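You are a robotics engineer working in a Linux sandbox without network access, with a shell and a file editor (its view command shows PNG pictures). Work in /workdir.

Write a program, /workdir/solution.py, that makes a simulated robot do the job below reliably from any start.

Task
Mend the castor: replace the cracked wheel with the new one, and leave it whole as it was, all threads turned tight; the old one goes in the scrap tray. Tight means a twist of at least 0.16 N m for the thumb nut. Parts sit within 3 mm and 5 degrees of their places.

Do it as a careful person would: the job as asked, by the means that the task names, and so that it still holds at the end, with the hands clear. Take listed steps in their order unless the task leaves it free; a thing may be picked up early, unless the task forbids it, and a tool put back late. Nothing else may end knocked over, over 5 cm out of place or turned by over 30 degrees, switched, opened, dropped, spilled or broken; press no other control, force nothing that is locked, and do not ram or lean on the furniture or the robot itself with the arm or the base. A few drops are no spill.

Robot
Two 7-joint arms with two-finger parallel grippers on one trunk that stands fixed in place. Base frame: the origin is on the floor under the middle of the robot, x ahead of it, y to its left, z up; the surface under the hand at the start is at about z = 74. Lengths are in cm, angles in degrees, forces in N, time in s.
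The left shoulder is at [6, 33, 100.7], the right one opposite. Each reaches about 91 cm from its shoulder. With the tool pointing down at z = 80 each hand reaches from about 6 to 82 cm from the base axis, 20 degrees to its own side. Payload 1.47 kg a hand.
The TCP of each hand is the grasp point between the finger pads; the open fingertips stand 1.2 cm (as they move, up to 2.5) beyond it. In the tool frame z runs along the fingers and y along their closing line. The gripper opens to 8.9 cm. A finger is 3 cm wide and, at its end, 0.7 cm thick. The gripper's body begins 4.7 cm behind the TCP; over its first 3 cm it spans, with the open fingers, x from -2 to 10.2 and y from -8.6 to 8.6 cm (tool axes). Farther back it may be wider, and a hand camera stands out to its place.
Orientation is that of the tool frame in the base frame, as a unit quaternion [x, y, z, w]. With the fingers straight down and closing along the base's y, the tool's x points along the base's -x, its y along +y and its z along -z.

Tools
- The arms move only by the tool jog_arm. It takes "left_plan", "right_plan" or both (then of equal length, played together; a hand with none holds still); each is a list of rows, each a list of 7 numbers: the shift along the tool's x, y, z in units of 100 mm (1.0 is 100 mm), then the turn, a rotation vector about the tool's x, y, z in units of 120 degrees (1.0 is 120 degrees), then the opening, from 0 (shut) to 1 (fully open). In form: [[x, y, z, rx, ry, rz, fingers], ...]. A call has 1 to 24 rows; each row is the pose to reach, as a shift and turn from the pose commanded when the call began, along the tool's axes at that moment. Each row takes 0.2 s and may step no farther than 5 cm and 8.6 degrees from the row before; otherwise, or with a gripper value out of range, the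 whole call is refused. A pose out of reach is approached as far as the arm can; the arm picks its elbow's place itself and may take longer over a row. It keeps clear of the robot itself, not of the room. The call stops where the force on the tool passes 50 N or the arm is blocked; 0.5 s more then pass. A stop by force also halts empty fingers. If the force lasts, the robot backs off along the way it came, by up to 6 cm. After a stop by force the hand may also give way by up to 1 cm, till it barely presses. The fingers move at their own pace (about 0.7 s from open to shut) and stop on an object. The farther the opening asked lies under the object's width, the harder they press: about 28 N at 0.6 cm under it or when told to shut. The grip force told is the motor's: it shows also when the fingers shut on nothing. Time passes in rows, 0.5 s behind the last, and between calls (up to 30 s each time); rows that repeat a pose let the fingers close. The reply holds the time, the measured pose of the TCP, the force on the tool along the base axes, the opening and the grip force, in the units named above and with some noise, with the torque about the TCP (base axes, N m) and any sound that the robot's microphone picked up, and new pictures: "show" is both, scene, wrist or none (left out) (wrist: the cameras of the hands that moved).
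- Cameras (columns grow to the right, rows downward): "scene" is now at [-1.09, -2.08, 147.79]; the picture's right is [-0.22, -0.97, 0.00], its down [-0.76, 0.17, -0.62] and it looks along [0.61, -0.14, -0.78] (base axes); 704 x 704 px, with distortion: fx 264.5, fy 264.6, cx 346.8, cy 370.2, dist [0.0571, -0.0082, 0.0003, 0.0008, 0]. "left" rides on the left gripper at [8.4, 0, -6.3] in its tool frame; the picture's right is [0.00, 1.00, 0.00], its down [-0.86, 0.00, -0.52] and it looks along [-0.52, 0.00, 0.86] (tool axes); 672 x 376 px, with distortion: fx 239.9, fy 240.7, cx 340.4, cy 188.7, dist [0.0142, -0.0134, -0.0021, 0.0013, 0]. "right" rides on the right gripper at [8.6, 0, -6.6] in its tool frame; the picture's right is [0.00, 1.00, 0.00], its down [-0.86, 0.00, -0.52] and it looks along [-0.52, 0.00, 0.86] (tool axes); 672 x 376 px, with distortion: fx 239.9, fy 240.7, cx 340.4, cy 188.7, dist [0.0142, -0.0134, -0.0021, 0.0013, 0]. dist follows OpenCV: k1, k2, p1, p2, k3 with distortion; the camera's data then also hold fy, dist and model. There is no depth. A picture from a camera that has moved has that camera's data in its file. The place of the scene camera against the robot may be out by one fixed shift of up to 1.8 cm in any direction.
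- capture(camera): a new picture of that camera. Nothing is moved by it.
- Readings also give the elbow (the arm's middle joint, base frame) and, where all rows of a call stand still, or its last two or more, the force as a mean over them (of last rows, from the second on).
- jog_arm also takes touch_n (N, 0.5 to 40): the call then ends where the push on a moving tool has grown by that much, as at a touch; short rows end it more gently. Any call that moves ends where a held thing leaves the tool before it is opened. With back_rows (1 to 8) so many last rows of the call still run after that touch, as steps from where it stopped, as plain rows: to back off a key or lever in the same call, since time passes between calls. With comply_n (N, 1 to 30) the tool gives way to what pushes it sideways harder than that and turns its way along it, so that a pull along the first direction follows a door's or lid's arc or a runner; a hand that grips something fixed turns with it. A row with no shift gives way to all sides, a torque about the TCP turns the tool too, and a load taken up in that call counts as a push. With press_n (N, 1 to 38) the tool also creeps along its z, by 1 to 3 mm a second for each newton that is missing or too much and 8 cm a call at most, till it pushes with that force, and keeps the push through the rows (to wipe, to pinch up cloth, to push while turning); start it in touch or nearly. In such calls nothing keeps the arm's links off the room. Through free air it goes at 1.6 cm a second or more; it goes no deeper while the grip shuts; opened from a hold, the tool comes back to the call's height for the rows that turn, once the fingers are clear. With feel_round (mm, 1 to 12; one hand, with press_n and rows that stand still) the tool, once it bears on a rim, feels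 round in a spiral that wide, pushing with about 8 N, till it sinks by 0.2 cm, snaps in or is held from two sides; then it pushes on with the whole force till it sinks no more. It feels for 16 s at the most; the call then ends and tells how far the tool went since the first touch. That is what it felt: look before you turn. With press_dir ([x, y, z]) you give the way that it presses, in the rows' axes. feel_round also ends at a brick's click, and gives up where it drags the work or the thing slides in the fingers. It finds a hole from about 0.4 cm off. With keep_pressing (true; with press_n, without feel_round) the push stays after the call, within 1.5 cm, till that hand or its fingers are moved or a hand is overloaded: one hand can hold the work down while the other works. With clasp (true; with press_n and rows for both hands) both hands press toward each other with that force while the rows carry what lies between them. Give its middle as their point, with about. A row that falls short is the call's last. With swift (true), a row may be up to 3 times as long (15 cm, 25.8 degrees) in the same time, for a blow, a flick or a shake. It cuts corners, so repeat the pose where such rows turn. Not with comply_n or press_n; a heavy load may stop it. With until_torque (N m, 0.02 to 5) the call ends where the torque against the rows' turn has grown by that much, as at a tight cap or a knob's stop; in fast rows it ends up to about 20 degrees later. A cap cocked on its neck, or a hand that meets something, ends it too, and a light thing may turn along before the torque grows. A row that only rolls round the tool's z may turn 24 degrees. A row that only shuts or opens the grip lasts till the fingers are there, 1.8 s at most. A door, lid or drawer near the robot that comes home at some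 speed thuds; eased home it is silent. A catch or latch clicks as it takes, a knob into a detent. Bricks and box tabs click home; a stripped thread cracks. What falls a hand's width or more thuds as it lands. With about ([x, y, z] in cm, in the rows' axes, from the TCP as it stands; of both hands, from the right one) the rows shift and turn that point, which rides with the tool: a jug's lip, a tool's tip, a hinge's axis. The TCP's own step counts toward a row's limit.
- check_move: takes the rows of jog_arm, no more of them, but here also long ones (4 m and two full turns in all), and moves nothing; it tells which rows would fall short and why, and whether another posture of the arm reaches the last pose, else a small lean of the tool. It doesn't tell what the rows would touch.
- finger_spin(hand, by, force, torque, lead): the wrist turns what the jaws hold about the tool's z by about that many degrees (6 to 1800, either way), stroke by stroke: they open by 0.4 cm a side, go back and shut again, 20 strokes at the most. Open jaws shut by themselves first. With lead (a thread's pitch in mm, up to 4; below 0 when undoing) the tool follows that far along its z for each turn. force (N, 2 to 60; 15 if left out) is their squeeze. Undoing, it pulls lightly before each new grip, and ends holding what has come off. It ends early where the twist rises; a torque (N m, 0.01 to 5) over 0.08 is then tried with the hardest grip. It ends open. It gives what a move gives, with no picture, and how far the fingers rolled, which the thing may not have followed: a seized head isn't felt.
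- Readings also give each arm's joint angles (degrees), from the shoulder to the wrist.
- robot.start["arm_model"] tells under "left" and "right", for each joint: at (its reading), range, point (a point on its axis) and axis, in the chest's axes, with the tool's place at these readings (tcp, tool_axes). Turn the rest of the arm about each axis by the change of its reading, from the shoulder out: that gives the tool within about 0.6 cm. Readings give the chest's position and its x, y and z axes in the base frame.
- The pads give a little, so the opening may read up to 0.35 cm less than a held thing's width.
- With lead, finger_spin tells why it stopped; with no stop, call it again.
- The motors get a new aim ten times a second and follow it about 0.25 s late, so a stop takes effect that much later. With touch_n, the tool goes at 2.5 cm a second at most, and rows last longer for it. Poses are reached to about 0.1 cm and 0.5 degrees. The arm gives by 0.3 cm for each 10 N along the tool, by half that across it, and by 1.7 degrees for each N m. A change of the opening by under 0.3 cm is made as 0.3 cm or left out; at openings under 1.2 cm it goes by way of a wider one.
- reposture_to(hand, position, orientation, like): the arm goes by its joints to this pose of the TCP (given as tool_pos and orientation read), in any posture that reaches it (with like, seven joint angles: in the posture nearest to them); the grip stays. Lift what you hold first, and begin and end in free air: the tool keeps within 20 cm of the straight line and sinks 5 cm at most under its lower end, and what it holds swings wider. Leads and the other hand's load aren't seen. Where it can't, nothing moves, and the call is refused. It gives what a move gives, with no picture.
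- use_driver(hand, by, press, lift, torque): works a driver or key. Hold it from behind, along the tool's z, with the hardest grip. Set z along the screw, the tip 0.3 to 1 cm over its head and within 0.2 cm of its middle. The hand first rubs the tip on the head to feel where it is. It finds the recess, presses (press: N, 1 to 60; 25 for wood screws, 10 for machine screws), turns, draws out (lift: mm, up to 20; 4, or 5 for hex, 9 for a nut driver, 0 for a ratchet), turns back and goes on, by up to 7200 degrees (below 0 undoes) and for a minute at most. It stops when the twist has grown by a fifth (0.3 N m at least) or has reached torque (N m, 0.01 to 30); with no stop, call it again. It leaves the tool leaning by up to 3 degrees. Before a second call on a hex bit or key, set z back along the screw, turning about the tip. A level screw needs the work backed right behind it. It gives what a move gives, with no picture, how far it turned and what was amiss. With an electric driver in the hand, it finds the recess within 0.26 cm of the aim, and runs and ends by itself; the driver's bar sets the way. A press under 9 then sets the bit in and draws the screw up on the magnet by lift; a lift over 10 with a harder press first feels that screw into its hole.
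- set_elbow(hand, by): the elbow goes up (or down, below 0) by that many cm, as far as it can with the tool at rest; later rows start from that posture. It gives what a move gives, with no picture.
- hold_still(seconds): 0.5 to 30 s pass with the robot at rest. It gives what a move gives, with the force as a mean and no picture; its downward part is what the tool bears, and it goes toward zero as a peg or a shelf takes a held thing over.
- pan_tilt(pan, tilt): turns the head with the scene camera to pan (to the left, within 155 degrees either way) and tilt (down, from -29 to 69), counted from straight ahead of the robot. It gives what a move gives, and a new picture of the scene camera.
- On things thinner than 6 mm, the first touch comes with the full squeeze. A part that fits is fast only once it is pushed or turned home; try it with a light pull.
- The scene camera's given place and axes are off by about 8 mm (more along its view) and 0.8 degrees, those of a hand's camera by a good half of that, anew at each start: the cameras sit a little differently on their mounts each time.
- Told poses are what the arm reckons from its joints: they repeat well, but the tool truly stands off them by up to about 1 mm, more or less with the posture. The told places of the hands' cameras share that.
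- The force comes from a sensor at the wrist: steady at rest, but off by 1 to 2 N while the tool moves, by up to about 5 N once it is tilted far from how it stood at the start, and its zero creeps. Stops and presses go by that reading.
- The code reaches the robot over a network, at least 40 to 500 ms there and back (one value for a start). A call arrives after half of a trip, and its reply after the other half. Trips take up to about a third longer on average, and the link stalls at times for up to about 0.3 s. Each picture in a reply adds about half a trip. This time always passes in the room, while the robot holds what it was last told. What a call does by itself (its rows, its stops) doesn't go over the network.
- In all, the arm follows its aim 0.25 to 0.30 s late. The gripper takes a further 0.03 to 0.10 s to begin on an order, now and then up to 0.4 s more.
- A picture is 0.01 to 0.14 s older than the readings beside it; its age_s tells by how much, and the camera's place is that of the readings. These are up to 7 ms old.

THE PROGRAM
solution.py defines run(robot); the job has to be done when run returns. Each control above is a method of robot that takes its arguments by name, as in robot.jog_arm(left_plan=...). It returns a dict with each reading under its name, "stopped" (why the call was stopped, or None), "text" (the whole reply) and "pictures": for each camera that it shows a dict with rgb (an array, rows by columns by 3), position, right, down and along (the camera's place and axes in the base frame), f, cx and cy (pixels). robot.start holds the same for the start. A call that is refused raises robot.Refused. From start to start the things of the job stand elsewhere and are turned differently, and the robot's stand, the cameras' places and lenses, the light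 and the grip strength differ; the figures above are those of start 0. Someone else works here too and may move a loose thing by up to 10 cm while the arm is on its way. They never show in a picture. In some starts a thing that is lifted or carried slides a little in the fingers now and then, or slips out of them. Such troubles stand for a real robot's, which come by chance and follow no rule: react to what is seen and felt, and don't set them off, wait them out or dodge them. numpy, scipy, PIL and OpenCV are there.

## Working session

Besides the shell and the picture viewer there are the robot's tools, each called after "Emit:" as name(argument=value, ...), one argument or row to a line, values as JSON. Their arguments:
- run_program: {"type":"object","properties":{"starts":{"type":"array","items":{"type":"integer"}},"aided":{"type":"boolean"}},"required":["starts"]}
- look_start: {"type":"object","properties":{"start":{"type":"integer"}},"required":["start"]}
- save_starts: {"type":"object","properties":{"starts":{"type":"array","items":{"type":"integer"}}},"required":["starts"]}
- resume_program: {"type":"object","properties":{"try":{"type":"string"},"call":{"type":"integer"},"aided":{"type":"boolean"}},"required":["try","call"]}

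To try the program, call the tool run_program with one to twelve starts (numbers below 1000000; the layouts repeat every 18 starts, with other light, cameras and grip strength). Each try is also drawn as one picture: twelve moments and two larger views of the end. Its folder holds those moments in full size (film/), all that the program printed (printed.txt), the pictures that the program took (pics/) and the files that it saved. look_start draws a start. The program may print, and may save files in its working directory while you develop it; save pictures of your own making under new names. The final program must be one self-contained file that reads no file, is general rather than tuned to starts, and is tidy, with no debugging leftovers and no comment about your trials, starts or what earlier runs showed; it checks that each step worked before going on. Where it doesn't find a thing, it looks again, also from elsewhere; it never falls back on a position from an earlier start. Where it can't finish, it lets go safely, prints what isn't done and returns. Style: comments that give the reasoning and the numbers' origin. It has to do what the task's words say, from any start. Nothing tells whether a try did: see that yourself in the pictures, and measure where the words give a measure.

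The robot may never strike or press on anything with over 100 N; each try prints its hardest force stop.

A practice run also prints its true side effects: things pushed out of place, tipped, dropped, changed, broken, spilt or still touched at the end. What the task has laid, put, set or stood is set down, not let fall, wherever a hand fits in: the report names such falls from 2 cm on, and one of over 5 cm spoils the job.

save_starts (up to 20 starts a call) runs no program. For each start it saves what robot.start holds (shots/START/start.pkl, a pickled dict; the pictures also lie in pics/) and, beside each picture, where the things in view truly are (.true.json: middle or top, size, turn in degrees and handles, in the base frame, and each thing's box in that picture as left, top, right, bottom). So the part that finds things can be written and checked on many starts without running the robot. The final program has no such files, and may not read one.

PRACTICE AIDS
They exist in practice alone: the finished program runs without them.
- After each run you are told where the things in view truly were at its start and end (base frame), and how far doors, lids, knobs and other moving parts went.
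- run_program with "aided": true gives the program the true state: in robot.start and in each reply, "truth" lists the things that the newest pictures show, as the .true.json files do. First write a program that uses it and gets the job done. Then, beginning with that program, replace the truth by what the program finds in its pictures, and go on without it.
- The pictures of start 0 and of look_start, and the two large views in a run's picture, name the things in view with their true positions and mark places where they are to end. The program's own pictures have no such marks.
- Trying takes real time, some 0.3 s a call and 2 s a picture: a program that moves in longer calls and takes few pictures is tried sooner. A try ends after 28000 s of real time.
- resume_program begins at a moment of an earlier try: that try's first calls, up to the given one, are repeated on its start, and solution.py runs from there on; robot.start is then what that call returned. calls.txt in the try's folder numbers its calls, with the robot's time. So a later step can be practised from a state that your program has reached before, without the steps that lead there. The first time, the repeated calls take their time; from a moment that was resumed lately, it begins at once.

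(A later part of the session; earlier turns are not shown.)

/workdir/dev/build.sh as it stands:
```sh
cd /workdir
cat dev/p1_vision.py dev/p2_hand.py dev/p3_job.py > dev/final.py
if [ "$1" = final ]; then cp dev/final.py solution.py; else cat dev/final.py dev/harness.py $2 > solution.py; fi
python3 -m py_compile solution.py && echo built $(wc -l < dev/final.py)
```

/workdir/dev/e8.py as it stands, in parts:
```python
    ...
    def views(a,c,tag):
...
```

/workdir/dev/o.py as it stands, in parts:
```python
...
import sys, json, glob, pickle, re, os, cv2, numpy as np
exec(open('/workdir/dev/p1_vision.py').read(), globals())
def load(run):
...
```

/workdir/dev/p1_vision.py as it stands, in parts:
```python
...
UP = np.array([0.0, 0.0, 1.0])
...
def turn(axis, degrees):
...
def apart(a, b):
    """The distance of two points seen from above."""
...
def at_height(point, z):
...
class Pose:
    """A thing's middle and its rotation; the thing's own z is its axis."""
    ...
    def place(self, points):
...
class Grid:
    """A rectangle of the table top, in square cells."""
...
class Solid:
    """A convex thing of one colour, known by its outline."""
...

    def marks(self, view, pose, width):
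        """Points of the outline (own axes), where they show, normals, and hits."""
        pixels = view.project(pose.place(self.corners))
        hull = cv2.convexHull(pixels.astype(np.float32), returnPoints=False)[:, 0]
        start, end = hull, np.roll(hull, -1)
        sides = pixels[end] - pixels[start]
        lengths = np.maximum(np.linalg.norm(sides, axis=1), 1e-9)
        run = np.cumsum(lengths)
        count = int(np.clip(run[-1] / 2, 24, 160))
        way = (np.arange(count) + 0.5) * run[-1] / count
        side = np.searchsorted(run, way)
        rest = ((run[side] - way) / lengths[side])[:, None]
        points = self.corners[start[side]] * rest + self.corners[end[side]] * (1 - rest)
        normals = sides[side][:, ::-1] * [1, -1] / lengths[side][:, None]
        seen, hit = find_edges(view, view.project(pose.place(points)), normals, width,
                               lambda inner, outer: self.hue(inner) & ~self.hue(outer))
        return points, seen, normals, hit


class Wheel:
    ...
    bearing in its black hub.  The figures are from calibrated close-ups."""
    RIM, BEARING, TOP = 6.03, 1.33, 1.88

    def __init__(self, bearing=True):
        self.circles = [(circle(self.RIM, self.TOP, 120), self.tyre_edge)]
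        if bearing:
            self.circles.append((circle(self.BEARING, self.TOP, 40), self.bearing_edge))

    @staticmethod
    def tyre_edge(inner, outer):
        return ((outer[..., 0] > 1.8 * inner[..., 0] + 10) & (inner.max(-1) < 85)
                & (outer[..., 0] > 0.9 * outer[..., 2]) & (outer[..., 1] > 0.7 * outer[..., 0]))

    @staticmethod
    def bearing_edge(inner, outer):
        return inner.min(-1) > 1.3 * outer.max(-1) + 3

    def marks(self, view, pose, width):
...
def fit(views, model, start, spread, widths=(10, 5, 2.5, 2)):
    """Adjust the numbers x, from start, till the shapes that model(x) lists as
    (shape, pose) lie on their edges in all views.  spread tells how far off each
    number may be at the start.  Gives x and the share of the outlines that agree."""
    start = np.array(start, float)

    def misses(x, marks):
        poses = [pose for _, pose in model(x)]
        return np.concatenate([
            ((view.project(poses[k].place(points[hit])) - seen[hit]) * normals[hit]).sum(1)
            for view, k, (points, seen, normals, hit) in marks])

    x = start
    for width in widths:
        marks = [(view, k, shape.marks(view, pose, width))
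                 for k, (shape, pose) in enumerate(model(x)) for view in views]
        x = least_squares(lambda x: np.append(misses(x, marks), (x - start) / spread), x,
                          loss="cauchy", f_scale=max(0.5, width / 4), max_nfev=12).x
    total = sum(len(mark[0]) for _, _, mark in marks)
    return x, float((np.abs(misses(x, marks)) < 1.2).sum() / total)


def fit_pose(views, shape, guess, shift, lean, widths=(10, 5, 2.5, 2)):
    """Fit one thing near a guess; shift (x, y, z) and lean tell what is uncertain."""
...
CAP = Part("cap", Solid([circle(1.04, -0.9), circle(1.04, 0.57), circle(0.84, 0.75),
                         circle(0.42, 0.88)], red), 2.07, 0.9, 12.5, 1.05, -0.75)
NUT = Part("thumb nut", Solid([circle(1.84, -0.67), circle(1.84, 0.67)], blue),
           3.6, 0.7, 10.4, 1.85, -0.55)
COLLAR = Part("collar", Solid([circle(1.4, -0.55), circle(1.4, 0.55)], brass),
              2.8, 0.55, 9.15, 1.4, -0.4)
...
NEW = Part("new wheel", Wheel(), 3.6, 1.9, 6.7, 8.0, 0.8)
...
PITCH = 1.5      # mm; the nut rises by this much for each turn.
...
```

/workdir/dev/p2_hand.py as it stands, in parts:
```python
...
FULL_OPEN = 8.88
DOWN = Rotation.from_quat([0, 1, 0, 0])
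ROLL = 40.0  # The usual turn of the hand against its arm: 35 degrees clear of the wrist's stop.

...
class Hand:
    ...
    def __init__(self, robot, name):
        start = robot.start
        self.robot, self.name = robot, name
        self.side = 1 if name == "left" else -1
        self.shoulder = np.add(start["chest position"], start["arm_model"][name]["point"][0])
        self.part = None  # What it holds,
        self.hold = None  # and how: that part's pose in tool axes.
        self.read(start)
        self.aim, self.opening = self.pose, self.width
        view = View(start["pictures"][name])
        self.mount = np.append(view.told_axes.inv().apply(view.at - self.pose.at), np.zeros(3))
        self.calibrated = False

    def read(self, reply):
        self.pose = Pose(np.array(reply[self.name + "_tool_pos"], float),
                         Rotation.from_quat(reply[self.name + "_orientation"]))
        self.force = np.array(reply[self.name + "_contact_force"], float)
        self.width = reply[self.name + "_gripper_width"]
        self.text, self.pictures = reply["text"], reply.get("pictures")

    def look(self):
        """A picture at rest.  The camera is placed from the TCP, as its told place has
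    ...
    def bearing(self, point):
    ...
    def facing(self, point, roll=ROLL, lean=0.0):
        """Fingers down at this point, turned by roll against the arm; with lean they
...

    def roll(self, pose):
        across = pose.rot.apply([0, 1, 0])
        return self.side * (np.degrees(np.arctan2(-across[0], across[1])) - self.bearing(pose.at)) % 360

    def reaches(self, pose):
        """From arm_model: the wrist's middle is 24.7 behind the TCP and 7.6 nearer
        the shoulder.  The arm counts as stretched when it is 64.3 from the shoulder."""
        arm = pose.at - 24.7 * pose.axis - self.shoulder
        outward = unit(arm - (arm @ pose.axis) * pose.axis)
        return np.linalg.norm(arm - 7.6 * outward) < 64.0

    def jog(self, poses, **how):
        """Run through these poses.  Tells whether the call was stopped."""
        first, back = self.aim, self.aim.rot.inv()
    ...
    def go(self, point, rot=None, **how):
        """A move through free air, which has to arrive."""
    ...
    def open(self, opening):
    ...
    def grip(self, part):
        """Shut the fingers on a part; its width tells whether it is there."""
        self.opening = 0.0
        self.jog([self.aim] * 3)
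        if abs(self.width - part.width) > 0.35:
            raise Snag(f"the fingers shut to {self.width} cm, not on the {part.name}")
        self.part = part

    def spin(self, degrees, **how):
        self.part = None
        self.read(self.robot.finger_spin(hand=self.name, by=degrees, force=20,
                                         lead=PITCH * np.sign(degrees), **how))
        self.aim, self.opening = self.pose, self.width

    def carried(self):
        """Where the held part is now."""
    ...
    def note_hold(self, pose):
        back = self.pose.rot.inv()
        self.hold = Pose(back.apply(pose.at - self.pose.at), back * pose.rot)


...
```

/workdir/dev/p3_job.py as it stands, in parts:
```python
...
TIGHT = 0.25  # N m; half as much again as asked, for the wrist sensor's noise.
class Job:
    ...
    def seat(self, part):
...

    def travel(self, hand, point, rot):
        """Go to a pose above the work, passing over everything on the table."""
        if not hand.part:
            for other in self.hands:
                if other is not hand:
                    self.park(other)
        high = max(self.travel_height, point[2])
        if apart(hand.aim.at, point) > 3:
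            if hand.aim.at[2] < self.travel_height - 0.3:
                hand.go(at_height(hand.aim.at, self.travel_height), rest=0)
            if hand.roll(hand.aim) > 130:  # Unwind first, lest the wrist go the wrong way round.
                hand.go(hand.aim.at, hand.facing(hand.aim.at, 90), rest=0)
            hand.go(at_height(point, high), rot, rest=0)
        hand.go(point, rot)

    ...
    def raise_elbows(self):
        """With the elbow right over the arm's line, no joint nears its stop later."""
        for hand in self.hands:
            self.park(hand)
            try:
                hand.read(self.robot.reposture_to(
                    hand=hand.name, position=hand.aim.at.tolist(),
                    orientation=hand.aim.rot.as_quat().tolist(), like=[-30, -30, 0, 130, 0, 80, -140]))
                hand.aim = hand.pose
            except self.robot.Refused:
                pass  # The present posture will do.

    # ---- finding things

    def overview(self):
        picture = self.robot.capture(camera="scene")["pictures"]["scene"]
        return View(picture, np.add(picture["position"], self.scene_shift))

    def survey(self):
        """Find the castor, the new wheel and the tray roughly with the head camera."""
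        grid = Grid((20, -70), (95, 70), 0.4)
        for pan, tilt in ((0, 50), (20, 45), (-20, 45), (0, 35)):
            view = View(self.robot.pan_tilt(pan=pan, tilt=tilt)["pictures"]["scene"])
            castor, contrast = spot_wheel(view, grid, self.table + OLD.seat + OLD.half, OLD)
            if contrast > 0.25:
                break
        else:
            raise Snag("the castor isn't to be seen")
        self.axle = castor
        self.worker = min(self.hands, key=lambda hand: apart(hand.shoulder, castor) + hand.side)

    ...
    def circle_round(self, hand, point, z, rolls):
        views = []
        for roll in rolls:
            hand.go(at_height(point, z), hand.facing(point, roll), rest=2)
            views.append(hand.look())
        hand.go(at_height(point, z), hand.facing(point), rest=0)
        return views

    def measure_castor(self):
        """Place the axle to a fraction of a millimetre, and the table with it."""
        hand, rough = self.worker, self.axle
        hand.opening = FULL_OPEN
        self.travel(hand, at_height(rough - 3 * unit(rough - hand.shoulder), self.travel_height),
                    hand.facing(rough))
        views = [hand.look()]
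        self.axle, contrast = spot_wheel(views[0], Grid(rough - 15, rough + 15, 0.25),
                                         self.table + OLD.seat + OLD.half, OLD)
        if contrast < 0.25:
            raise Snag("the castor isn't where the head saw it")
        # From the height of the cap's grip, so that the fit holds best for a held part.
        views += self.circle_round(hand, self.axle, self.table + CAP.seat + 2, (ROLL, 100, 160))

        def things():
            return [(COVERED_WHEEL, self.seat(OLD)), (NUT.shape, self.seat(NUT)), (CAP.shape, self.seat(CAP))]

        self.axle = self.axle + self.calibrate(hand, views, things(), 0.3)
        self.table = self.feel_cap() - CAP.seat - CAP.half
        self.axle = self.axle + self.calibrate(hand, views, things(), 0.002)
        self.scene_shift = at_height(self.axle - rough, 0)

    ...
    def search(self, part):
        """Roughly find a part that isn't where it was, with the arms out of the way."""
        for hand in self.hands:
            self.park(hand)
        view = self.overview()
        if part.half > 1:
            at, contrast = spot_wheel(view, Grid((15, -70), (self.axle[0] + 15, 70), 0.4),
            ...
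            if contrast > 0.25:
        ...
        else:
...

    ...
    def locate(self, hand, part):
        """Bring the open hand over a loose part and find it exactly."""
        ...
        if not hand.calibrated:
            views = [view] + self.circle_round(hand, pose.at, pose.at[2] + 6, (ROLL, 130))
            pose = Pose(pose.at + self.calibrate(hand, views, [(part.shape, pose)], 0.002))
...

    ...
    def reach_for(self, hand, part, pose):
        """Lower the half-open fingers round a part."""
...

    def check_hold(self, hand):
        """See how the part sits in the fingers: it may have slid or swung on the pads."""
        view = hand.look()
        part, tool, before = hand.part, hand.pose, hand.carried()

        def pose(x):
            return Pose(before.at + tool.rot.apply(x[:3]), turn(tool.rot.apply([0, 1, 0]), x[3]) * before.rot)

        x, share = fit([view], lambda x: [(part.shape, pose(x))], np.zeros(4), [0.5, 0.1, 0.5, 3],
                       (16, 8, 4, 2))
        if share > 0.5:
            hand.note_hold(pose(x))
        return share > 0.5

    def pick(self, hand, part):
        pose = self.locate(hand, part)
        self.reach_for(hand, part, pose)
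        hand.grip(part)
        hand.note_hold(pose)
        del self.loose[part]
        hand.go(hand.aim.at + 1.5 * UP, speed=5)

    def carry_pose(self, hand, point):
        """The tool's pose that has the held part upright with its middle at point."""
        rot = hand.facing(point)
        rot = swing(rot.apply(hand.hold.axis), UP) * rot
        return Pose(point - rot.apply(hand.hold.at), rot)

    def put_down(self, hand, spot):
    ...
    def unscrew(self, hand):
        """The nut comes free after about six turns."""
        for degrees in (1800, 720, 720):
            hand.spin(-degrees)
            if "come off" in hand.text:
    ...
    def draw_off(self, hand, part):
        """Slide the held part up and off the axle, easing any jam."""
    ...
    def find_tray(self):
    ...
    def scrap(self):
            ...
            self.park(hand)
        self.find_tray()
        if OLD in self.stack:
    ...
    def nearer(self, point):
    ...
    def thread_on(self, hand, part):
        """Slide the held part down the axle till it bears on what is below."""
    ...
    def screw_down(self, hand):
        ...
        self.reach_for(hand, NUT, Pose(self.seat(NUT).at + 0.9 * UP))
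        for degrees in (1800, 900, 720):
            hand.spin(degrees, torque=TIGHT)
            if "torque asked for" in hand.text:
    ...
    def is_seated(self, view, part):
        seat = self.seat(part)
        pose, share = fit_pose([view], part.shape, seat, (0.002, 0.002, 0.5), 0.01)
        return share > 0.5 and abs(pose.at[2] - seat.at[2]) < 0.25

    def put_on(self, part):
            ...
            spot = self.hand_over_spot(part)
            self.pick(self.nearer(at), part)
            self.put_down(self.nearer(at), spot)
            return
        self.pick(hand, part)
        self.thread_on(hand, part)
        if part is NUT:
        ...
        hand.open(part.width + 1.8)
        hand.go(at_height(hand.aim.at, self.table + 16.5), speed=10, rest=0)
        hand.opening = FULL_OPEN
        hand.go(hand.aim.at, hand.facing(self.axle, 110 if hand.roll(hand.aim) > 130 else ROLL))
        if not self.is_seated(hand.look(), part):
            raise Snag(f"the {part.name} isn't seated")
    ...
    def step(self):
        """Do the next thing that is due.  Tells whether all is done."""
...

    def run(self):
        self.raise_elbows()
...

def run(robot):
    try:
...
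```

View /tmp/v.png

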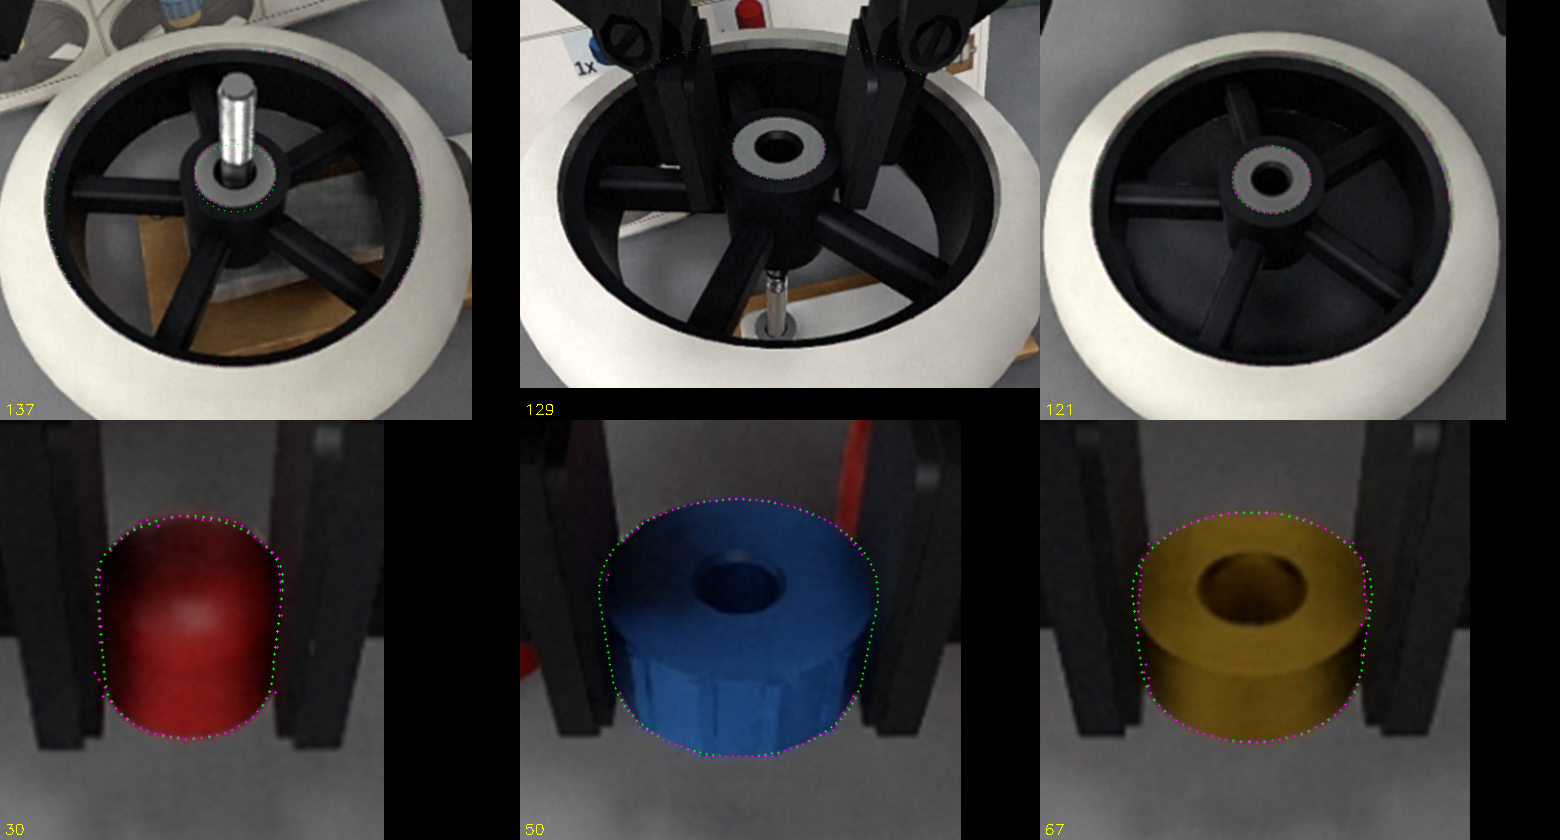

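```bash
cd /workdir; python3 - <<'E'
s=open('dev/p1_vision.py').read()
old=s[s.index("    x = start\n    for width in widths:"):s.index("    total = sum(len(mark[0])")]
new='''    def costs(x, marks, scale):
        """Stray edges count for little (Cauchy's loss); what was known counts in full."""
        miss = misses(x, marks) / scale
        return np.append(np.sign(miss) * scale * np.sqrt(np.log1p(miss ** 2)), (x - start) / spread)

    x = start
    for width in widths:
        marks = [(view, k, shape.marks(view, pose, width))
                 for k, (shape, pose) in enumerate(model(x)) for view in views]
        x = least_squares(costs, x, args=(marks, max(0.5, width / 4)), max_nfev=15).x
'''
s=s.replace(old,new)
s=s.replace('''    def marks(self, view, pose, width):
        """Points of the outline (own axes)''','''    def pinched(self, opening):
        """The same between two pads that close along its y and hide its flanks."""
        return Solid([np.clip(self.corners, [-9, -opening / 2, -9], [9, opening / 2, 9])], self.hue)

    def marks(self, view, pose, width):
        """Points of the outline (own axes)''')
s=s.replace('''    @staticmethod
    def tyre_edge''','''    def pinched(self, _opening):
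        return self

    @staticmethod
    def tyre_edge''')
open('dev/p1_vision.py','w').write(s)
E
cat > /tmp/a.py <<'E'
exec(open('/workdir/dev/o.py').read())
V=load('runs/012_start3')
v=V[137]; p,s=fit_pose([v],NEW.shape,Pose(np.array([61.05,-5.02,80.67])),(.1,.1,1),3); print(p.at,p.tilt,s)
for run,L in (('runs/012_start3',((30,CAP),(50,NUT),(67,COLLAR))),('runs/012_start1',((30,CAP),(51,NUT)))):
  V=load(run)
  for n,part in L:
    v=V[n]; tool=v.tool; w=v.r[v.hand+'_gripper_width']
    at=tool.place(np.array([0,0,part.tips+2.5])); rot=tool.rot*turn([0,1,0],180)
    for sh in (part.shape,part.shape.pinched(w)):
        pose=lambda x: Pose(at+tool.rot.apply(x[:3]), turn(tool.rot.apply([0,1,0]),x[3])*rot)
        x,s=fit([v],lambda x:[(sh,pose(x))],np.zeros(4),[.5,.1,.5,3],(16,8,4,2)); print(n,part.name,w,x.round(2),round(s,2))
E
python3 /tmp/a.py
```

```text
[61.03717934 -4.92509981 80.51026637] 1.8989429995815652 0.83125
30 cap 2.05 [-0.03 -0.    0.12  0.65] 0.78
30 cap 2.05 [-0.03 -0.    0.12  0.72] 0.74
50 thumb nut 3.49 [-0.12  0.   -0.12 -1.95] 0.67
50 thumb nut 3.49 [-0.11  0.01 -0.13 -1.81] 0.69
67 collar 2.72 [-0.05 -0.   -0.   -1.44] 0.83
67 collar 2.72 [-0.03  0.   -0.02 -1.13] 0.88
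30 cap 2.07 [-0.06  0.03  0.17 -0.14] 0.85
30 cap 2.07 [-0.07  0.02  0.18 -0.19] 0.88
51 thumb nut 3.48 [-0.09  0.01  0.06 -1.64] 0.76
51 thumb nut 3.48 [-0.06 -0.    0.03 -1.12] 0.8
```

```bash
cd /workdir; python3 - <<'E'
import re
s=open('dev/p1_vision.py').read()
a=s.index("    def pinched(self, opening):"); b=s.index('    def marks(self, view, pose, width):\n        """Points')
s=s[:a]+s[b:]
s=s.replace('''    def pinched(self, _opening):
        return self

''','')
open('dev/p1_vision.py','w').write(s)

s=open('dev/p2_hand.py').read()
s=s.replace("ROLL = 40.0  # The usual turn of the hand against its arm: 35 degrees clear of the wrist's stop.","ROLL = 90.0  # The usual turn of the hand against its arm; the wrist's stops are at 5 and 355.")
s=s.replace('''        self.width = reply[self.name + "_gripper_width"]
''','''        self.width = reply[self.name + "_gripper_width"]
        self.joints = reply[self.name + "_joint angles"]
''')
a=s.index("    def roll(self, pose):"); b=s.index("    def reaches(")
s=s[:a]+'''    def roll(self, pose):
        across = pose.rot.apply([0, 1, 0])
        return self.side * (np.degrees(np.arctan2(-across[0], across[1])) - self.bearing(pose.at)) % 360

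    def roll_to(self, roll):
        """Turn on the spot, by the way that doesn't cross the wrist's stop."""
        wound = self.joints[6] + 180
        now = wound + (self.roll(self.aim) - wound + 180) % 360 - 180
        count = int(np.ceil(abs(roll - now) / 20))
        self.jog([Pose(self.aim.at, self.aim.rot * turn(-UP, self.side * (roll - now) * k / count))
                  for k in range(1, count + 1)])

'''+s[b:]
s=s.replace('''        self.hold = None  # and how: that part's pose in tool axes.
''','''        self.hold = None  # and how: that part's pose in tool axes.
        self.bias = None  # How far off the camera saw it when its place was known.
''')
s=s.replace('''        self.part = part

    def spin''','''        self.part, self.bias = part, None

    def spin''')
s=s.replace("lead=PITCH * np.sign(degrees)","lead=PITCH if degrees > 0 else -PITCH")
open('dev/p2_hand.py','w').write(s)

s=open('dev/p3_job.py').read()
a=s.index("    def travel(self"); b=s.index("    # ---- finding things")
s=s[:a]+'''    def rise(self, hand):
        if hand.aim.at[2] < self.travel_height - 0.3:
            hand.go(at_height(hand.aim.at, self.travel_height), rest=0)

    def travel(self, hand, point, rot):
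        """Go to a pose above the work, passing over everything on the table."""
        roll = hand.roll(Pose(point, rot))
        turning = abs(roll - hand.joints[6] - 180) > 60
        if apart(hand.aim.at, point) > 3 or turning:
            self.rise(hand)
            if turning:
                hand.roll_to(roll)
            hand.go(at_height(point, max(self.travel_height, point[2])), rot, rest=0)
        hand.go(point, rot)

    def park(self, hand):
        """Out to its own side, clear of the work and of the head's view.  With the
        elbow right over the arm's line, no joint nears its stop later."""
        point = np.array([54.0, 50.0 * hand.side, self.table + 32])
        if np.linalg.norm(hand.aim.at - point) > 3:
            self.travel(hand, point, hand.facing(point))
        if abs(hand.joints[2]) > 45:
            try:
                hand.read(self.robot.reposture_to(
                    hand=hand.name, position=point.tolist(), orientation=hand.facing(point).as_quat().tolist(),
                    like=[-20, 10, 0, 85, 0, 85, ROLL - 180]))
                hand.aim = hand.pose
            except self.robot.Refused:
                pass  # The present posture will do.

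'''+s[b:]
s=s.replace('''    def overview(self):
        picture''','''    def overview(self):
        for hand in self.hands:
            self.park(hand)
        picture''')
s=s.replace('''        grid = Grid((20, -70), (95, 70), 0.4)
''','''        for hand in self.hands:
            self.park(hand)
        grid = Grid((20, -70), (95, 70), 0.4)
''')
s=s.replace('''            hand.go(at_height(point, z), hand.facing(point, roll), rest=2)
            views.append(hand.look())
        hand.go(at_height(point, z), hand.facing(point), rest=0)
''','''            hand.go(at_height(point, z), hand.facing(point, roll))
            views.append(hand.look())
''')
s=s.replace("(ROLL, 100, 160))","(ROLL + 120, ROLL + 60, ROLL))").replace("(ROLL, 130))","(ROLL + 90, ROLL))")
s=s.replace('''        for hand in self.hands:
            self.park(hand)
        view = self.overview()''','''        view = self.overview()''')
a=s.index("    def check_hold("); b=s.index("    def carry_pose(")
s=s[:a]+'''    def check_hold(self, hand):
        """See how the part sits in the fingers: it may have slid or swung on the pads.
        The first look after a grip, when that is still known, gives the camera's bias."""
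        view = hand.look()
        part, tool, before = hand.part, hand.pose, hand.carried()

        def pose(x):
            return Pose(before.at + tool.rot.apply(x[:3]), turn(tool.rot.apply([0, 1, 0]), x[3]) * before.rot)

        x, share = fit([view], lambda x: [(part.shape, pose(x))], np.zeros(4), [0.5, 0.1, 0.5, 3],
                       (16, 8, 4, 2))
        if share < 0.5:
            return False
        if hand.bias is None:
            hand.bias = np.clip(x, [-0.2, -1, -0.25, -3], [0.2, 1, 0.25, 3])
        hand.note_hold(pose(x - hand.bias))
        return True

    def pick(self, hand, part):
        pose = self.locate(hand, part)
        self.reach_for(hand, part, pose)
        hand.grip(part)
        hand.note_hold(pose)
        self.check_hold(hand)
        del self.loose[part]
        hand.go(hand.aim.at + 1.5 * UP, speed=5)

'''+s[b:]
s=s.replace('''        for degrees in (1800, 720, 720):
            hand.spin(-degrees)''','''        for _ in range(6):
            hand.spin(-900)''')
s=s.replace('''        for degrees in (1800, 900, 720):
            hand.spin(degrees, torque=TIGHT)''','''        for _ in range(6):
            hand.spin(900, torque=TIGHT)''')
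s=s.replace('''        hand.grip(part)
        self.draw_off(hand, part)
        self.stack.remove(part)''','''        hand.grip(part)
        self.check_hold(hand)
        self.draw_off(hand, part)
        self.stack.remove(part)''')
s=s.replace('''        for hand in self.hands:
            self.park(hand)
        self.find_tray()''','''        self.find_tray()''')
s=s.replace('''        pose, share = fit_pose([view], part.shape, seat, (0.002, 0.002, 0.5), 0.01)
        return share > 0.5 and abs(pose.at[2] - seat.at[2]) < 0.25''','''        pose, share = fit_pose([view], part.shape, seat, (0.03, 0.03, 0.5), 1)
        return share > 0.5 and abs(pose.at[2] - seat.at[2]) < 0.3''')
s=s.replace('''        hand.go(at_height(hand.aim.at, self.table + 16.5), speed=10, rest=0)
        hand.opening = FULL_OPEN
        hand.go(hand.aim.at, hand.facing(self.axle, 110 if hand.roll(hand.aim) > 130 else ROLL))
''','''        hand.go(at_height(hand.aim.at, self.table + 16.5), speed=10, rest=0)
        hand.open(FULL_OPEN)
''')
s=s.replace('''            self.pick(self.nearer(at), part)
''','''            self.pick(self.nearer(at), part)
''')
s=s.replace('''        self.pick(hand, part)
        self.thread_on(hand, part)''','''        self.park(self.hands[hand is self.hands[0]])
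        self.pick(hand, part)
        self.thread_on(hand, part)''')
a=s.index("    def run(self):"); b=s.index("def run(robot):")
s=s[:a]+'''    def recover(self):
        for hand in self.hands:
            if apart(hand.aim.at, [54, 50 * hand.side]) > 3:
                hand.part = None
                hand.look()
                hand.open(min(FULL_OPEN, hand.width + 2))
                self.rise(hand)
                hand.open(FULL_OPEN)
                hand.look()
        self.overview()

    def run(self):
        self.survey()
        self.measure_castor()
        for _ in range(4):
            try:
                while not self.step():
                    pass
                break
            except Snag:
                self.recover()
        self.overview()


'''+s[b:]
open('dev/p3_job.py','w').write(s)
s=open('dev/p2_hand.py').read()
s=s.replace('''        back = self.pose.rot.inv()
        self.hold = Pose(back.apply(pose.at - self.pose.at), back * pose.rot)''','''        """The fingers centre what they hold, so only x, z and the swing are free."""
        back = self.pose.rot.inv()
        self.hold = Pose(back.apply(pose.at - self.pose.at) * [1, 0, 1], back * pose.rot)''')
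open('dev/p2_hand.py','w').write(s)
E
sh dev/build.sh
```

```text
built 991
```

Emit:
run_program(
  starts=[1,3],
  aided=true,
)

```text
start 1: the program ran to its end; ended at 387 s after 122 calls; force stops 0; side effects: none; picture: runs/013_start1/film.png
truly, at the start (base frame, cm): new wheel middle [67.7, 34.4, 75.9], turned -79.0 degrees; brass collar middle [66.0, 10.0, 83.1], turned -90.0 degrees; thumb nut middle [66.0, 10.0, 84.4], turned -90.0 degrees; axle cap middle [66.0, 10.0, 86.5], turned -90.0 degrees; cracked wheel middle [66.0, 10.0, 80.7], turned -90.0 degrees; scrap tray top [65.9, -26.3, 74.4], turned -100.0 degrees
truly, at the end (base frame, cm): axle spacer middle [66.0, 10.0, 78.2], turned -90.0 degrees; new wheel middle [67.7, 34.4, 75.9], turned -79.0 degrees; brass collar middle [50.6, 24.5, 74.5], turned -63.0 degrees; thumb nut middle [42.1, 22.0, 74.7], turned 88.0 degrees; axle cap middle [47.9, 17.8, 74.9], turned -88.0 degrees; cracked wheel middle [42.6, -0.5, 75.9], turned -111.0 degrees; scrap tray top [65.9, -26.3, 74.4], turned -100.0 degrees; scrap tray middle [65.9, -26.3, 75.5], turned -100.0 degrees
lution.py", line 989, in run
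    Job(robot).run()
    ~~~~~~~~~~~~~~^^
  File "solution.py", line 979, in run
    while not self.step():
              ~~~~~~~~~^^
  File "solution.py", line 956, in step
    self.scrap()
    ~~~~~~~~~~^^
  File "solution.py", line 1033, in g
    try: r = f(*a, **k)
             ~^^^^^^^^^
  File "solution.py", line 858, in scrap
    self.pick(hand, OLD)
    ~~~~~~~~~^^^^^^^^^^^
  File "solution.py", line 1033, in g
    try: r = f(*a, **k)
             ~^^^^^^^^^
  File "solution.py", line 757, in pick
    pose = self.locate(hand, part)
  File "solution.py", line 1033, in g
    try: r = f(*a, **k)
             ~^^^^^^^^^
  File "solution.py", line 706, in locate
    pose = self.loose[part]
           ~~~~~~~~~~^^^^^^
KeyError: Part(name='cracked wheel', shape=<<run_path>.Wheel object at 0x7f3c241c81a0>, width=3.6, half=1.9, seat=6.7, radius=8.0, tips=0.8)

snags: ['81 t=322.2 SNAG in lower: the collar has left the fingers', "113 t=376.2 SNAG in locate: the cracked wheel isn't where it was"] cpu 7

start 3: the program ran to its end; ended at 572 s after 218 calls; force stops 0; side effects: none; picture: runs/013_start3/film.png
truly, at the start (base frame, cm): new wheel middle [60.1, 16.4, 75.9], turned -167.0 degrees; brass collar middle [61.0, -5.0, 83.1], turned -90.0 degrees; thumb nut middle [61.0, -5.0, 84.4], turned -90.0 degrees; axle cap middle [61.0, -5.0, 86.5], turned -90.0 degrees; cracked wheel middle [61.0, -5.0, 80.7], turned -90.0 degrees; scrap tray top [47.9, -34.2, 74.4], turned -115.0 degrees; scrap tray middle [47.9, -34.2, 75.5], turned -115.0 degrees
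truly, at the end (base frame, cm): axle spacer middle [61.0, -5.0, 78.2], turned -90.0 degrees; new wheel middle [61.0, -5.0, 80.7], turned 146.0 degrees; brass collar middle [61.0, -5.0, 83.1], turned -91.0 degrees; thumb nut middle [40.5, -5.8, 74.7], turned -74.0 degrees; axle cap middle [43.0, -13.0, 74.9], turned -88.0 degrees; cracked wheel middle [48.0, -34.1, 76.3], turned -119.0 degrees; scrap tray top [47.9, -34.2, 74.4], turned -115.0 degrees; scrap tray middle [47.9, -34.2, 75.5], turned -115.0 degrees; lid middle [93.0, -61.0, 89.3], turned -105.0 degrees
snags: ["173 t=507.7 SNAG in put_on: the right hand didn't get to [61. -5. 90.]", "185 t=525.3 SNAG in locate: the collar isn't where it was", "197 t=542.7 SNAG in locate: the collar isn't where it was", "209 t=561.0 SNAG in locate: the collar isn't where it was"] cpu 8
```

```bash
cd /workdir; cut -c1-330 runs/013_start1/log.txt | sed -n '/take_off(collar)/,$p' | head -120
```

```text
> take_off(collar)
  69 303.3 jog_arm l  p[65.99, 9.92, 92.76] F[-0.1, -0.2, -0.2] w4.59 g0.1 J[9, 38, 18, 72, -11, 72, -84] 
  70 304.4 jog_arm l  p[66.06, 10.04, 92.8] F[0.0, 0.1, 0.2] w4.59 g0.1 J[9, 38, 18, 72, -11, 72, -84] 
> reach_for(left, collar, Pose([66.05, 10.03, 83.13],tilt 0.0))
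  71 305.9 jog_arm l  p[66.08, 10.07, 87.17] F[0.0, -0.1, 0.2] w4.59 g0.1 J[9, 40, 17, 77, -12, 64, -83] 
  72 308.3 jog_arm l {'touch_n': 3.0} p[66.11, 10.0, 85.19] F[-0.1, 0.0, 0.0] w4.59 g0.0 J[9, 42, 17, 78, -13, 62, -83] 
  73 309.9 jog_arm l  p[66.11, 10.01, 85.22] F[-0.2, 0.3, 0.3] w2.81 g28.2 J[9, 42, 17, 78, -13, 62, -83] 
> check_hold(left)
  74 310.9 jog_arm l {'show': 'wrist'} p[66.11, 10.0, 85.22] F[-0.3, 0.0, 0.3] w2.81 g27.4 J[9, 42, 17, 78, -13, 62, -83] 
      T new wheel [67.7, 34.4, 75.9] 0; brass col [66.1, 10.0, 83.2] 0; thumb nut [42.1, 22.0, 74.7] 0; axle cap [47.9, 17.8, 74.9] 0; cracked w [66.0, 10.0, 80.7] 0
< fit = ([-0.72, 0.04, -0.1, 2.55], 0.32)
< check_hold = False
HOLD 74 collar ok=False in hand [-0.0, 0.0, 2.06] est Pose([66.11, 10.0, 83.16],tilt 0.0) err [0.01, 0.0, -0.04] true tilt 0
> draw_off(left, collar)
  75 313.9 jog_arm l {'touch_n': 10} p[66.07, 9.99, 90.19] F[0.2, 0.2, -0.6] w2.81 g28.0 J[9, 39, 18, 74, -12, 68, -84] 
> put_down(left, [50.55, 24.53, 73.98])
  76 315.0 jog_arm l  p[66.08, 9.96, 92.81] F[0.0, 0.2, -0.1] w2.81 g27.7 J[9, 38, 18, 71, -11, 72, -84] 
  77 316.9 jog_arm l  p[50.5, 24.54, 92.76] F[0.1, 0.3, -0.3] w2.77 g27.7 J[-5, -1, 16, 124, 0, 56, -90] 
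  78 318.6 jog_arm l  p[50.6, 24.44, 80.59] F[0.1, 0.4, -0.3] w2.77 g28.0 J[-4, 12, 15, 132, -5, 37, -86] 
> lower(left, [50.55, 24.53, 74.53])
> check_hold(left)
  79 319.5 jog_arm l {'show': 'wrist'} p[50.59, 24.45, 80.59] F[-0.1, 0.2, -0.2] w2.77 g28.4 J[-4, 12, 15, 132, -5, 37, -86] 
      T new wheel [67.7, 34.4, 75.9] 0; brass col [50.5, 24.4, 78.5] 0; thumb nut [42.1, 22.0, 74.7] 0; axle cap [47.9, 17.8, 74.9] 0; cracked w [66.0, 10.0, 80.7] 0
< fit = ([-0.18, 0.0, 0.34, 1.31], 0.53)
< check_hold = True
HOLD 79 collar ok=True in hand [-0.0, 0.0, 2.15] est Pose([50.58, 24.45, 78.44],tilt 0.2) err [0.08, 0.05, -0.06] true tilt 0
  80 320.8 jog_arm l  p[50.57, 24.59, 80.56] F[0.0, -0.2, -0.4] w2.77 g28.2 J[-4, 12, 15, 132, -5, 37, -86] 
  81 322.2 jog_arm l {'touch_n': 4} p[50.6, 24.54, 79.16] F[0.3, 0.3, -0.1] w0.0 g22.7 J[-4, 14, 14, 132, -6, 34, -85] ['stopped in row 4 (left hand): the held thing left the tool; the commanded pose is now the measured one']
!! 81 t=322.2 SNAG in lower: the collar has left the fingers
> recover()
  82 323.1 jog_arm l {'show': 'wrist'} p[50.59, 24.56, 79.18] F[0.2, 0.0, -0.1] w0.0 g22.6 J[-4, 14, 14, 132, -6, 34, -85] 
      T new wheel [67.7, 34.4, 75.9] 0; brass col [50.6, 24.5, 74.5] 0; thumb nut [42.1, 22.0, 74.7] 0; axle cap [47.9, 17.8, 74.9] 0; cracked w [66.0, 10.0, 80.7] 0
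  83 324.5 jog_arm l  p[50.59, 24.56, 79.18] F[0.0, 0.1, -0.1] w2.0 g0.0 J[-4, 14, 14, 132, -6, 34, -85] 
  84 326.1 jog_arm l  p[50.47, 24.55, 92.76] F[-0.3, 0.0, -0.5] w2.0 g0.1 J[-5, -1, 16, 124, 0, 56, -90] 
  85 327.7 jog_arm l  p[50.57, 24.53, 92.78] F[0.2, 0.0, 0.0] w8.88 g0.0 J[-5, 0, 16, 124, 0, 56, -90] 
  86 328.6 jog_arm l {'show': 'wrist'} p[50.57, 24.53, 92.78] F[0.0, 0.1, 0.2] w8.88 g0.1 J[-5, 0, 16, 124, 0, 56, -90] 
      T new wheel [67.7, 34.4, 75.9] 0; brass col [50.6, 24.5, 74.5] 0; thumb nut [42.1, 22.0, 74.7] 0; axle cap [47.9, 17.8, 74.9] 0; cracked w [66.0, 10.0, 80.7] 0
  87 331.1 jog_arm l  p[54.02, 49.94, 105.96] F[-0.1, 0.4, -0.1] w8.88 g0.1 J[-19, 6, 0, 95, 0, 79, -90] 
  88 332.2 jog_arm l  p[53.99, 50.03, 106.0] F[0.0, -0.2, -0.1] w8.88 g0.0 J[-19, 6, 0, 95, 0, 79, -90] 
  89 332.2 capture scene ['taken']
      T new wheel [67.7, 34.4, 75.9] 0; brass col [50.6, 24.5, 74.5] 0; thumb nut [42.1, 22.0, 74.7] 0; axle cap [47.9, 17.8, 74.9] 0; cracked w [66.0, 10.0, 80.7] 0
> scrap()
> find_tray()
  90 332.2 capture scene ['taken']
      T new wheel [67.7, 34.4, 75.9] 0; brass col [50.6, 24.5, 74.5] 0; thumb nut [42.1, 22.0, 74.7] 0; axle cap [47.9, 17.8, 74.9] 0; cracked w [66.0, 10.0, 80.7] 0
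< spot_tray = (Pose([66.2, -25.8, 73.98],tilt 0.0), 0.97)
< fit = ([0.23, 0.07, -2.7], 0.73)
> hand_over_spot(cracked wheel)
> free_spot(cracked wheel, [44.05, 0.0, 0.0], (left, right))
  91 332.2 capture scene ['taken']
      T new wheel [67.7, 34.4, 75.9] 0; brass col [50.6, 24.5, 74.5] 0; thumb nut [42.1, 22.0, 74.7] 0; axle cap [47.9, 17.8, 74.9] 0; cracked w [66.0, 10.0, 80.7] 0
< free_spot = [42.55, -0.47, 73.98]
< hand_over_spot = [42.55, -0.47, 73.98]
> take_off(cracked wheel)
  92 337.5 jog_arm l  p[66.11, 10.16, 92.74] F[0.2, -0.1, -0.1] w5.4 g0.0 J[10, 38, 17, 72, -11, 72, -84] 
  93 339.4 jog_arm l  p[66.09, 10.07, 92.63] F[0.1, 0.0, 0.1] w5.4 g0.1 J[10, 38, 17, 72, -11, 72, -84] 
> reach_for(left, cracked wheel, Pose([66.05, 10.03, 80.68],tilt 0.0))
  94 340.9 jog_arm l  p[66.04, 9.97, 85.95] F[0.3, -0.1, 0.1] w5.4 g0.1 J[10, 41, 16, 78, -12, 63, -84] 
  95 343.3 jog_arm l {'touch_n': 3.0} p[65.98, 10.0, 83.85] F[0.1, 0.2, 0.0] w5.4 g0.1 J[10, 42, 16, 79, -12, 61, -83] 
  96 345.0 jog_arm l  p[65.99, 9.98, 83.89] F[0.2, 0.2, -0.1] w3.59 g27.4 J[10, 42, 16, 79, -12, 60, -83] 
> check_hold(left)
  97 345.9 jog_arm l {'show': 'wrist'} p[65.99, 9.98, 83.89] F[0.4, 0.0, -0.3] w3.59 g27.6 J[10, 42, 16, 79, -12, 60, -83] 
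      T new wheel [67.7, 34.4, 75.9] 0; brass col [50.6, 24.5, 74.5] 0; thumb nut [42.1, 22.0, 74.7] 0; axle cap [47.9, 17.8, 74.9] 0; cracked w [66.0, 10.0, 80.7] 0
< fit = ([0.05, -0.01, -0.01, -0.06], 0.67)
< check_hold = True
HOLD 97 cracked wheel ok=True in hand [-0.06, 0.0, 3.17] est Pose([66.01, 10.03, 80.72],tilt 0.2) err [0.01, 0.03, 0.02] true tilt 0
> draw_off(left, cracked wheel)
  98 350.6 jog_arm l {'touch_n': 10} p[65.98, 10.01, 92.64] F[0.0, -0.1, -1.7] w3.59 g27.8 J[10, 38, 17, 72, -11, 72, -84] 
> put_down(left, [42.55, -0.47, 73.98])
  99 352.8 jog_arm l  p[42.54, -0.55, 92.71] F[0.2, 0.3, -1.5] w3.59 g28.1 J[14, 9, 30, 114, -5, 59, -86] 
  100 354.4 jog_arm l  p[42.55, -0.5, 83.02] F[0.0, -0.1, -1.8] w3.59 g28.1 J[16, 18, 28, 121, -12, 44, -82] 
> lower(left, [42.55, -0.47, 75.88])
> check_hold(left)
  101 355.3 jog_arm l {'show': 'wrist'} p[42.59, -0.53, 83.01] F[0.2, -0.2, -1.9] w3.59 g28.2 J[16, 18, 28, 121, -12, 44, -82] 
      T new wheel [67.7, 34.4, 75.9] 0; brass col [50.6, 24.5, 74.5] 0; thumb nut [42.1, 22.0, 74.7] 0; axle cap [47.9, 17.8, 74.9] 0; cracked w [42.5, -0.5, 79.8] 0
< fit = ([0.04, -0.01, -0.0, -0.11], 0.78)
< check_hold = True
HOLD 101 cracked wheel ok=True in hand [-0.06, 0.0, 3.17] est Pose([42.61, -0.47, 79.84],tilt 0.2) err [0.11, 0.03, 0.04] true tilt 0
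  102 356.6 jog_arm l  p[42.58, -0.53, 83.01] F[0.4, -0.4, -1.7] w3.59 g28.2 J[16, 18, 28, 121, -12, 44, -82] 
  103 358.9 jog_arm l {'touch_n': 4} p[42.53, -0.48, 79.86] F[0.3, -0.1, -1.8] w3.59 g28.4 J[17, 22, 26, 122, -15, 40, -79] 
  104 360.9 jog_arm l {'touch_n': 3} p[42.55, -0.5, 79.11] F[0.1, -0.3, -2.0] w3.59 g28.1 J[18, 22, 26, 122, -16, 39, -78] ["stopped in row 7 (left hand): the force on the tool changed by as much as was asked; the commanded pose now lies on the row's line, as far along as the tool got"]
> let_go(left)
  105 362.2 jog_arm l  p[42.57, -0.51, 79.13] F[-0.3, 0.0, -0.1] w5.44 g0.0 J[18, 22, 26, 122, -16, 39, -78] 
  106 363.3 jog_arm l  p[42.49, -0.47, 83.05] F[0.0, 0.2, 0.0] w5.44 g0.1 J[16, 18, 28, 121, -12, 44, -82] 
> scrap()
> find_tray()
  107 364.8 jog_arm l  p[42.52, -0.53, 92.82] F[0.1, -0.1, 0.3] w5.44 g0.0 J[14, 8, 30, 115, -5, 58, -86] 
  108 368.3 jog_arm l  p[54.06, 49.99, 105.96] F[0.4, -0.5, 0.0] w5.44 g0.0 J[-17, 6, -3, 95, 0, 79, -90] 
  109 369.4 jog_arm l  p[54.04, 50.02, 105.89] F[0.4, 0.1, 0.2] w5.44 g0.1 J[-17, 6, -3, 95, 0, 79, -90] 
  110 369.4 capture scene ['taken']
      T new wheel [67.7, 34.4, 75.9] 0; brass col [50.6, 24.5, 74.5] 0; thumb nut [42.1, 22.0, 74.7] 0; axle cap [47.9, 17.8, 74.9] 0; cracked w [42.6, -0.5, 75.9] 0
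< spot_tray = (Pose([66.2, -25.8, 73.98],tilt 0.0), 0.97)
< fit = ([0.25, 0.07, -2.67], 0.76)
> pick(right, cracked wheel)
> locate(right, cracked wheel)
  111 373.9 jog_arm r  p[42.55, -0.46, 92.56] F[0.0, -0.9, 0.0] w8.88 g0.0 J[38, 6, 4, 117, -1, 57, -89] 
  112 375.2 jog_arm r  p[42.55, -0.51, 86.38] F[-0.1, -0.1, 0.1] w8.88 g0.0 J[38, 11, 4, 121, -1, 48, -89] 
  113 376.2 jog_arm r {'show': 'wrist'} p[42.55, -0.52, 86.37] F[0.0, 0.0, 0.2] w8.88 g0.1 J[38, 11, 4, 121, -1, 48, -89] 
      T new wheel [67.7, 34.4, 75.9] 0; brass col [50.6, 24.5, 74.5] 0; thumb nut [42.1, 22.0, 74.7] 0; axle cap [47.9, 17.8, 74.9] 0; cracked w [42.6, -0.5, 75.9] 0
> sight(cracked wheel, [42.55, -0.47, 75.88])
< spot_wheel = ([42.05, -0.22, 75.88], 1.03)
< fit = ([0.55, -0.26, -0.0, -0.0, 0.0], 0.50)
!! 113 t=376.2 SNAG in locate: the cracked wheel isn't where it was
> recover()
  114 377.4 jog_arm r {'show': 'wrist'} p[42.55, -0.52, 86.36] F[-0.1, 0.1, 0.2] w8.88 g0.0 J[38, 11, 4, 121, -1, 48, -89] 
      T new wheel [67.7, 34.4, 75.9] 0; brass col [50.6, 24.5, 74.5] 0; thumb nut [42.1, 22.0, 74.7] 0; axle cap [47.9, 17.8, 74.9] 0; cracked w [42.6, -0.5, 75.9] 0
  115 378.6 jog_arm r  p[42.55, -0.52, 86.36] F[-0.1, -0.1, 0.1] w8.88 g0.1 J[38, 11, 4, 121, -1, 48, -89] 
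  116 379.7 jog_arm r  p[42.52, -0.52, 92.77] F[-0.4, -0.4, -0.6] w8.88 g0.0 J[37, 6, 5, 117, -1, 57, -90] 
  117 380.8 jog_arm r  p[42.55, -0.54, 92.77] F[-0.2, -0.2, -0.2] w8.88 g0.1 J[37, 6, 5, 117, -1, 58, -90] 
  118 381.9 jog_arm r {'show': 'wrist'} p[42.55, -0.54, 92.77] F[-0.2, -0.3, -0.2] w8.88 g0.0 J[37, 6, 5, 117, -1, 58, -90] 
      T new wheel [67.7, 34.4, 75.9] 0; brass col [50.6, 24.5, 74.5] 0; thumb nut [42.1, 22.0, 74.7] 0; axle cap [47.9, 17.8, 74.9] 0; cracked w [42.6, -0.5, 75.9] 0
  119 385.5 jog_arm r  p[54.03, -49.97, 105.9] F[0.2, 0.0, 0.0] w8.88 g0.0 J[4, 7, -25, 94, 3, 80, -92] 
  120 386.6 jog_arm r  p[53.99, -50.0, 105.91] F[-0.2, -0.3, -0.1] w8.88 g0.0 J[4, 7, -25, 94, 3, 80, -92] 
  121 386.6 capture scene ['taken']
      T new wheel [67.7, 34.4, 75.9] 0; brass col [50.6, 24.5, 74.5] 0; thumb nut [42.1, 22.0, 74.7] 0; axle cap [47.9, 17.8, 74.9] 0; cracked w [42.6, -0.5, 75.9] 0
> scrap()
> find_tray()
  122 386.6 capture scene ['taken']
      T new wheel [67.7, 34.4, 75.9] 0; brass col [50.6, 24.5, 74.5] 0; thumb nut [42.1, 22.0, 74.7] 0; axle cap [47.9, 17.8, 74.9] 0; cracked w [42.6, -0.5, 75.9] 0
< spot_tray = (Pose([66.2, -25.8, 73.98],tilt 0.0), 0.97)
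```

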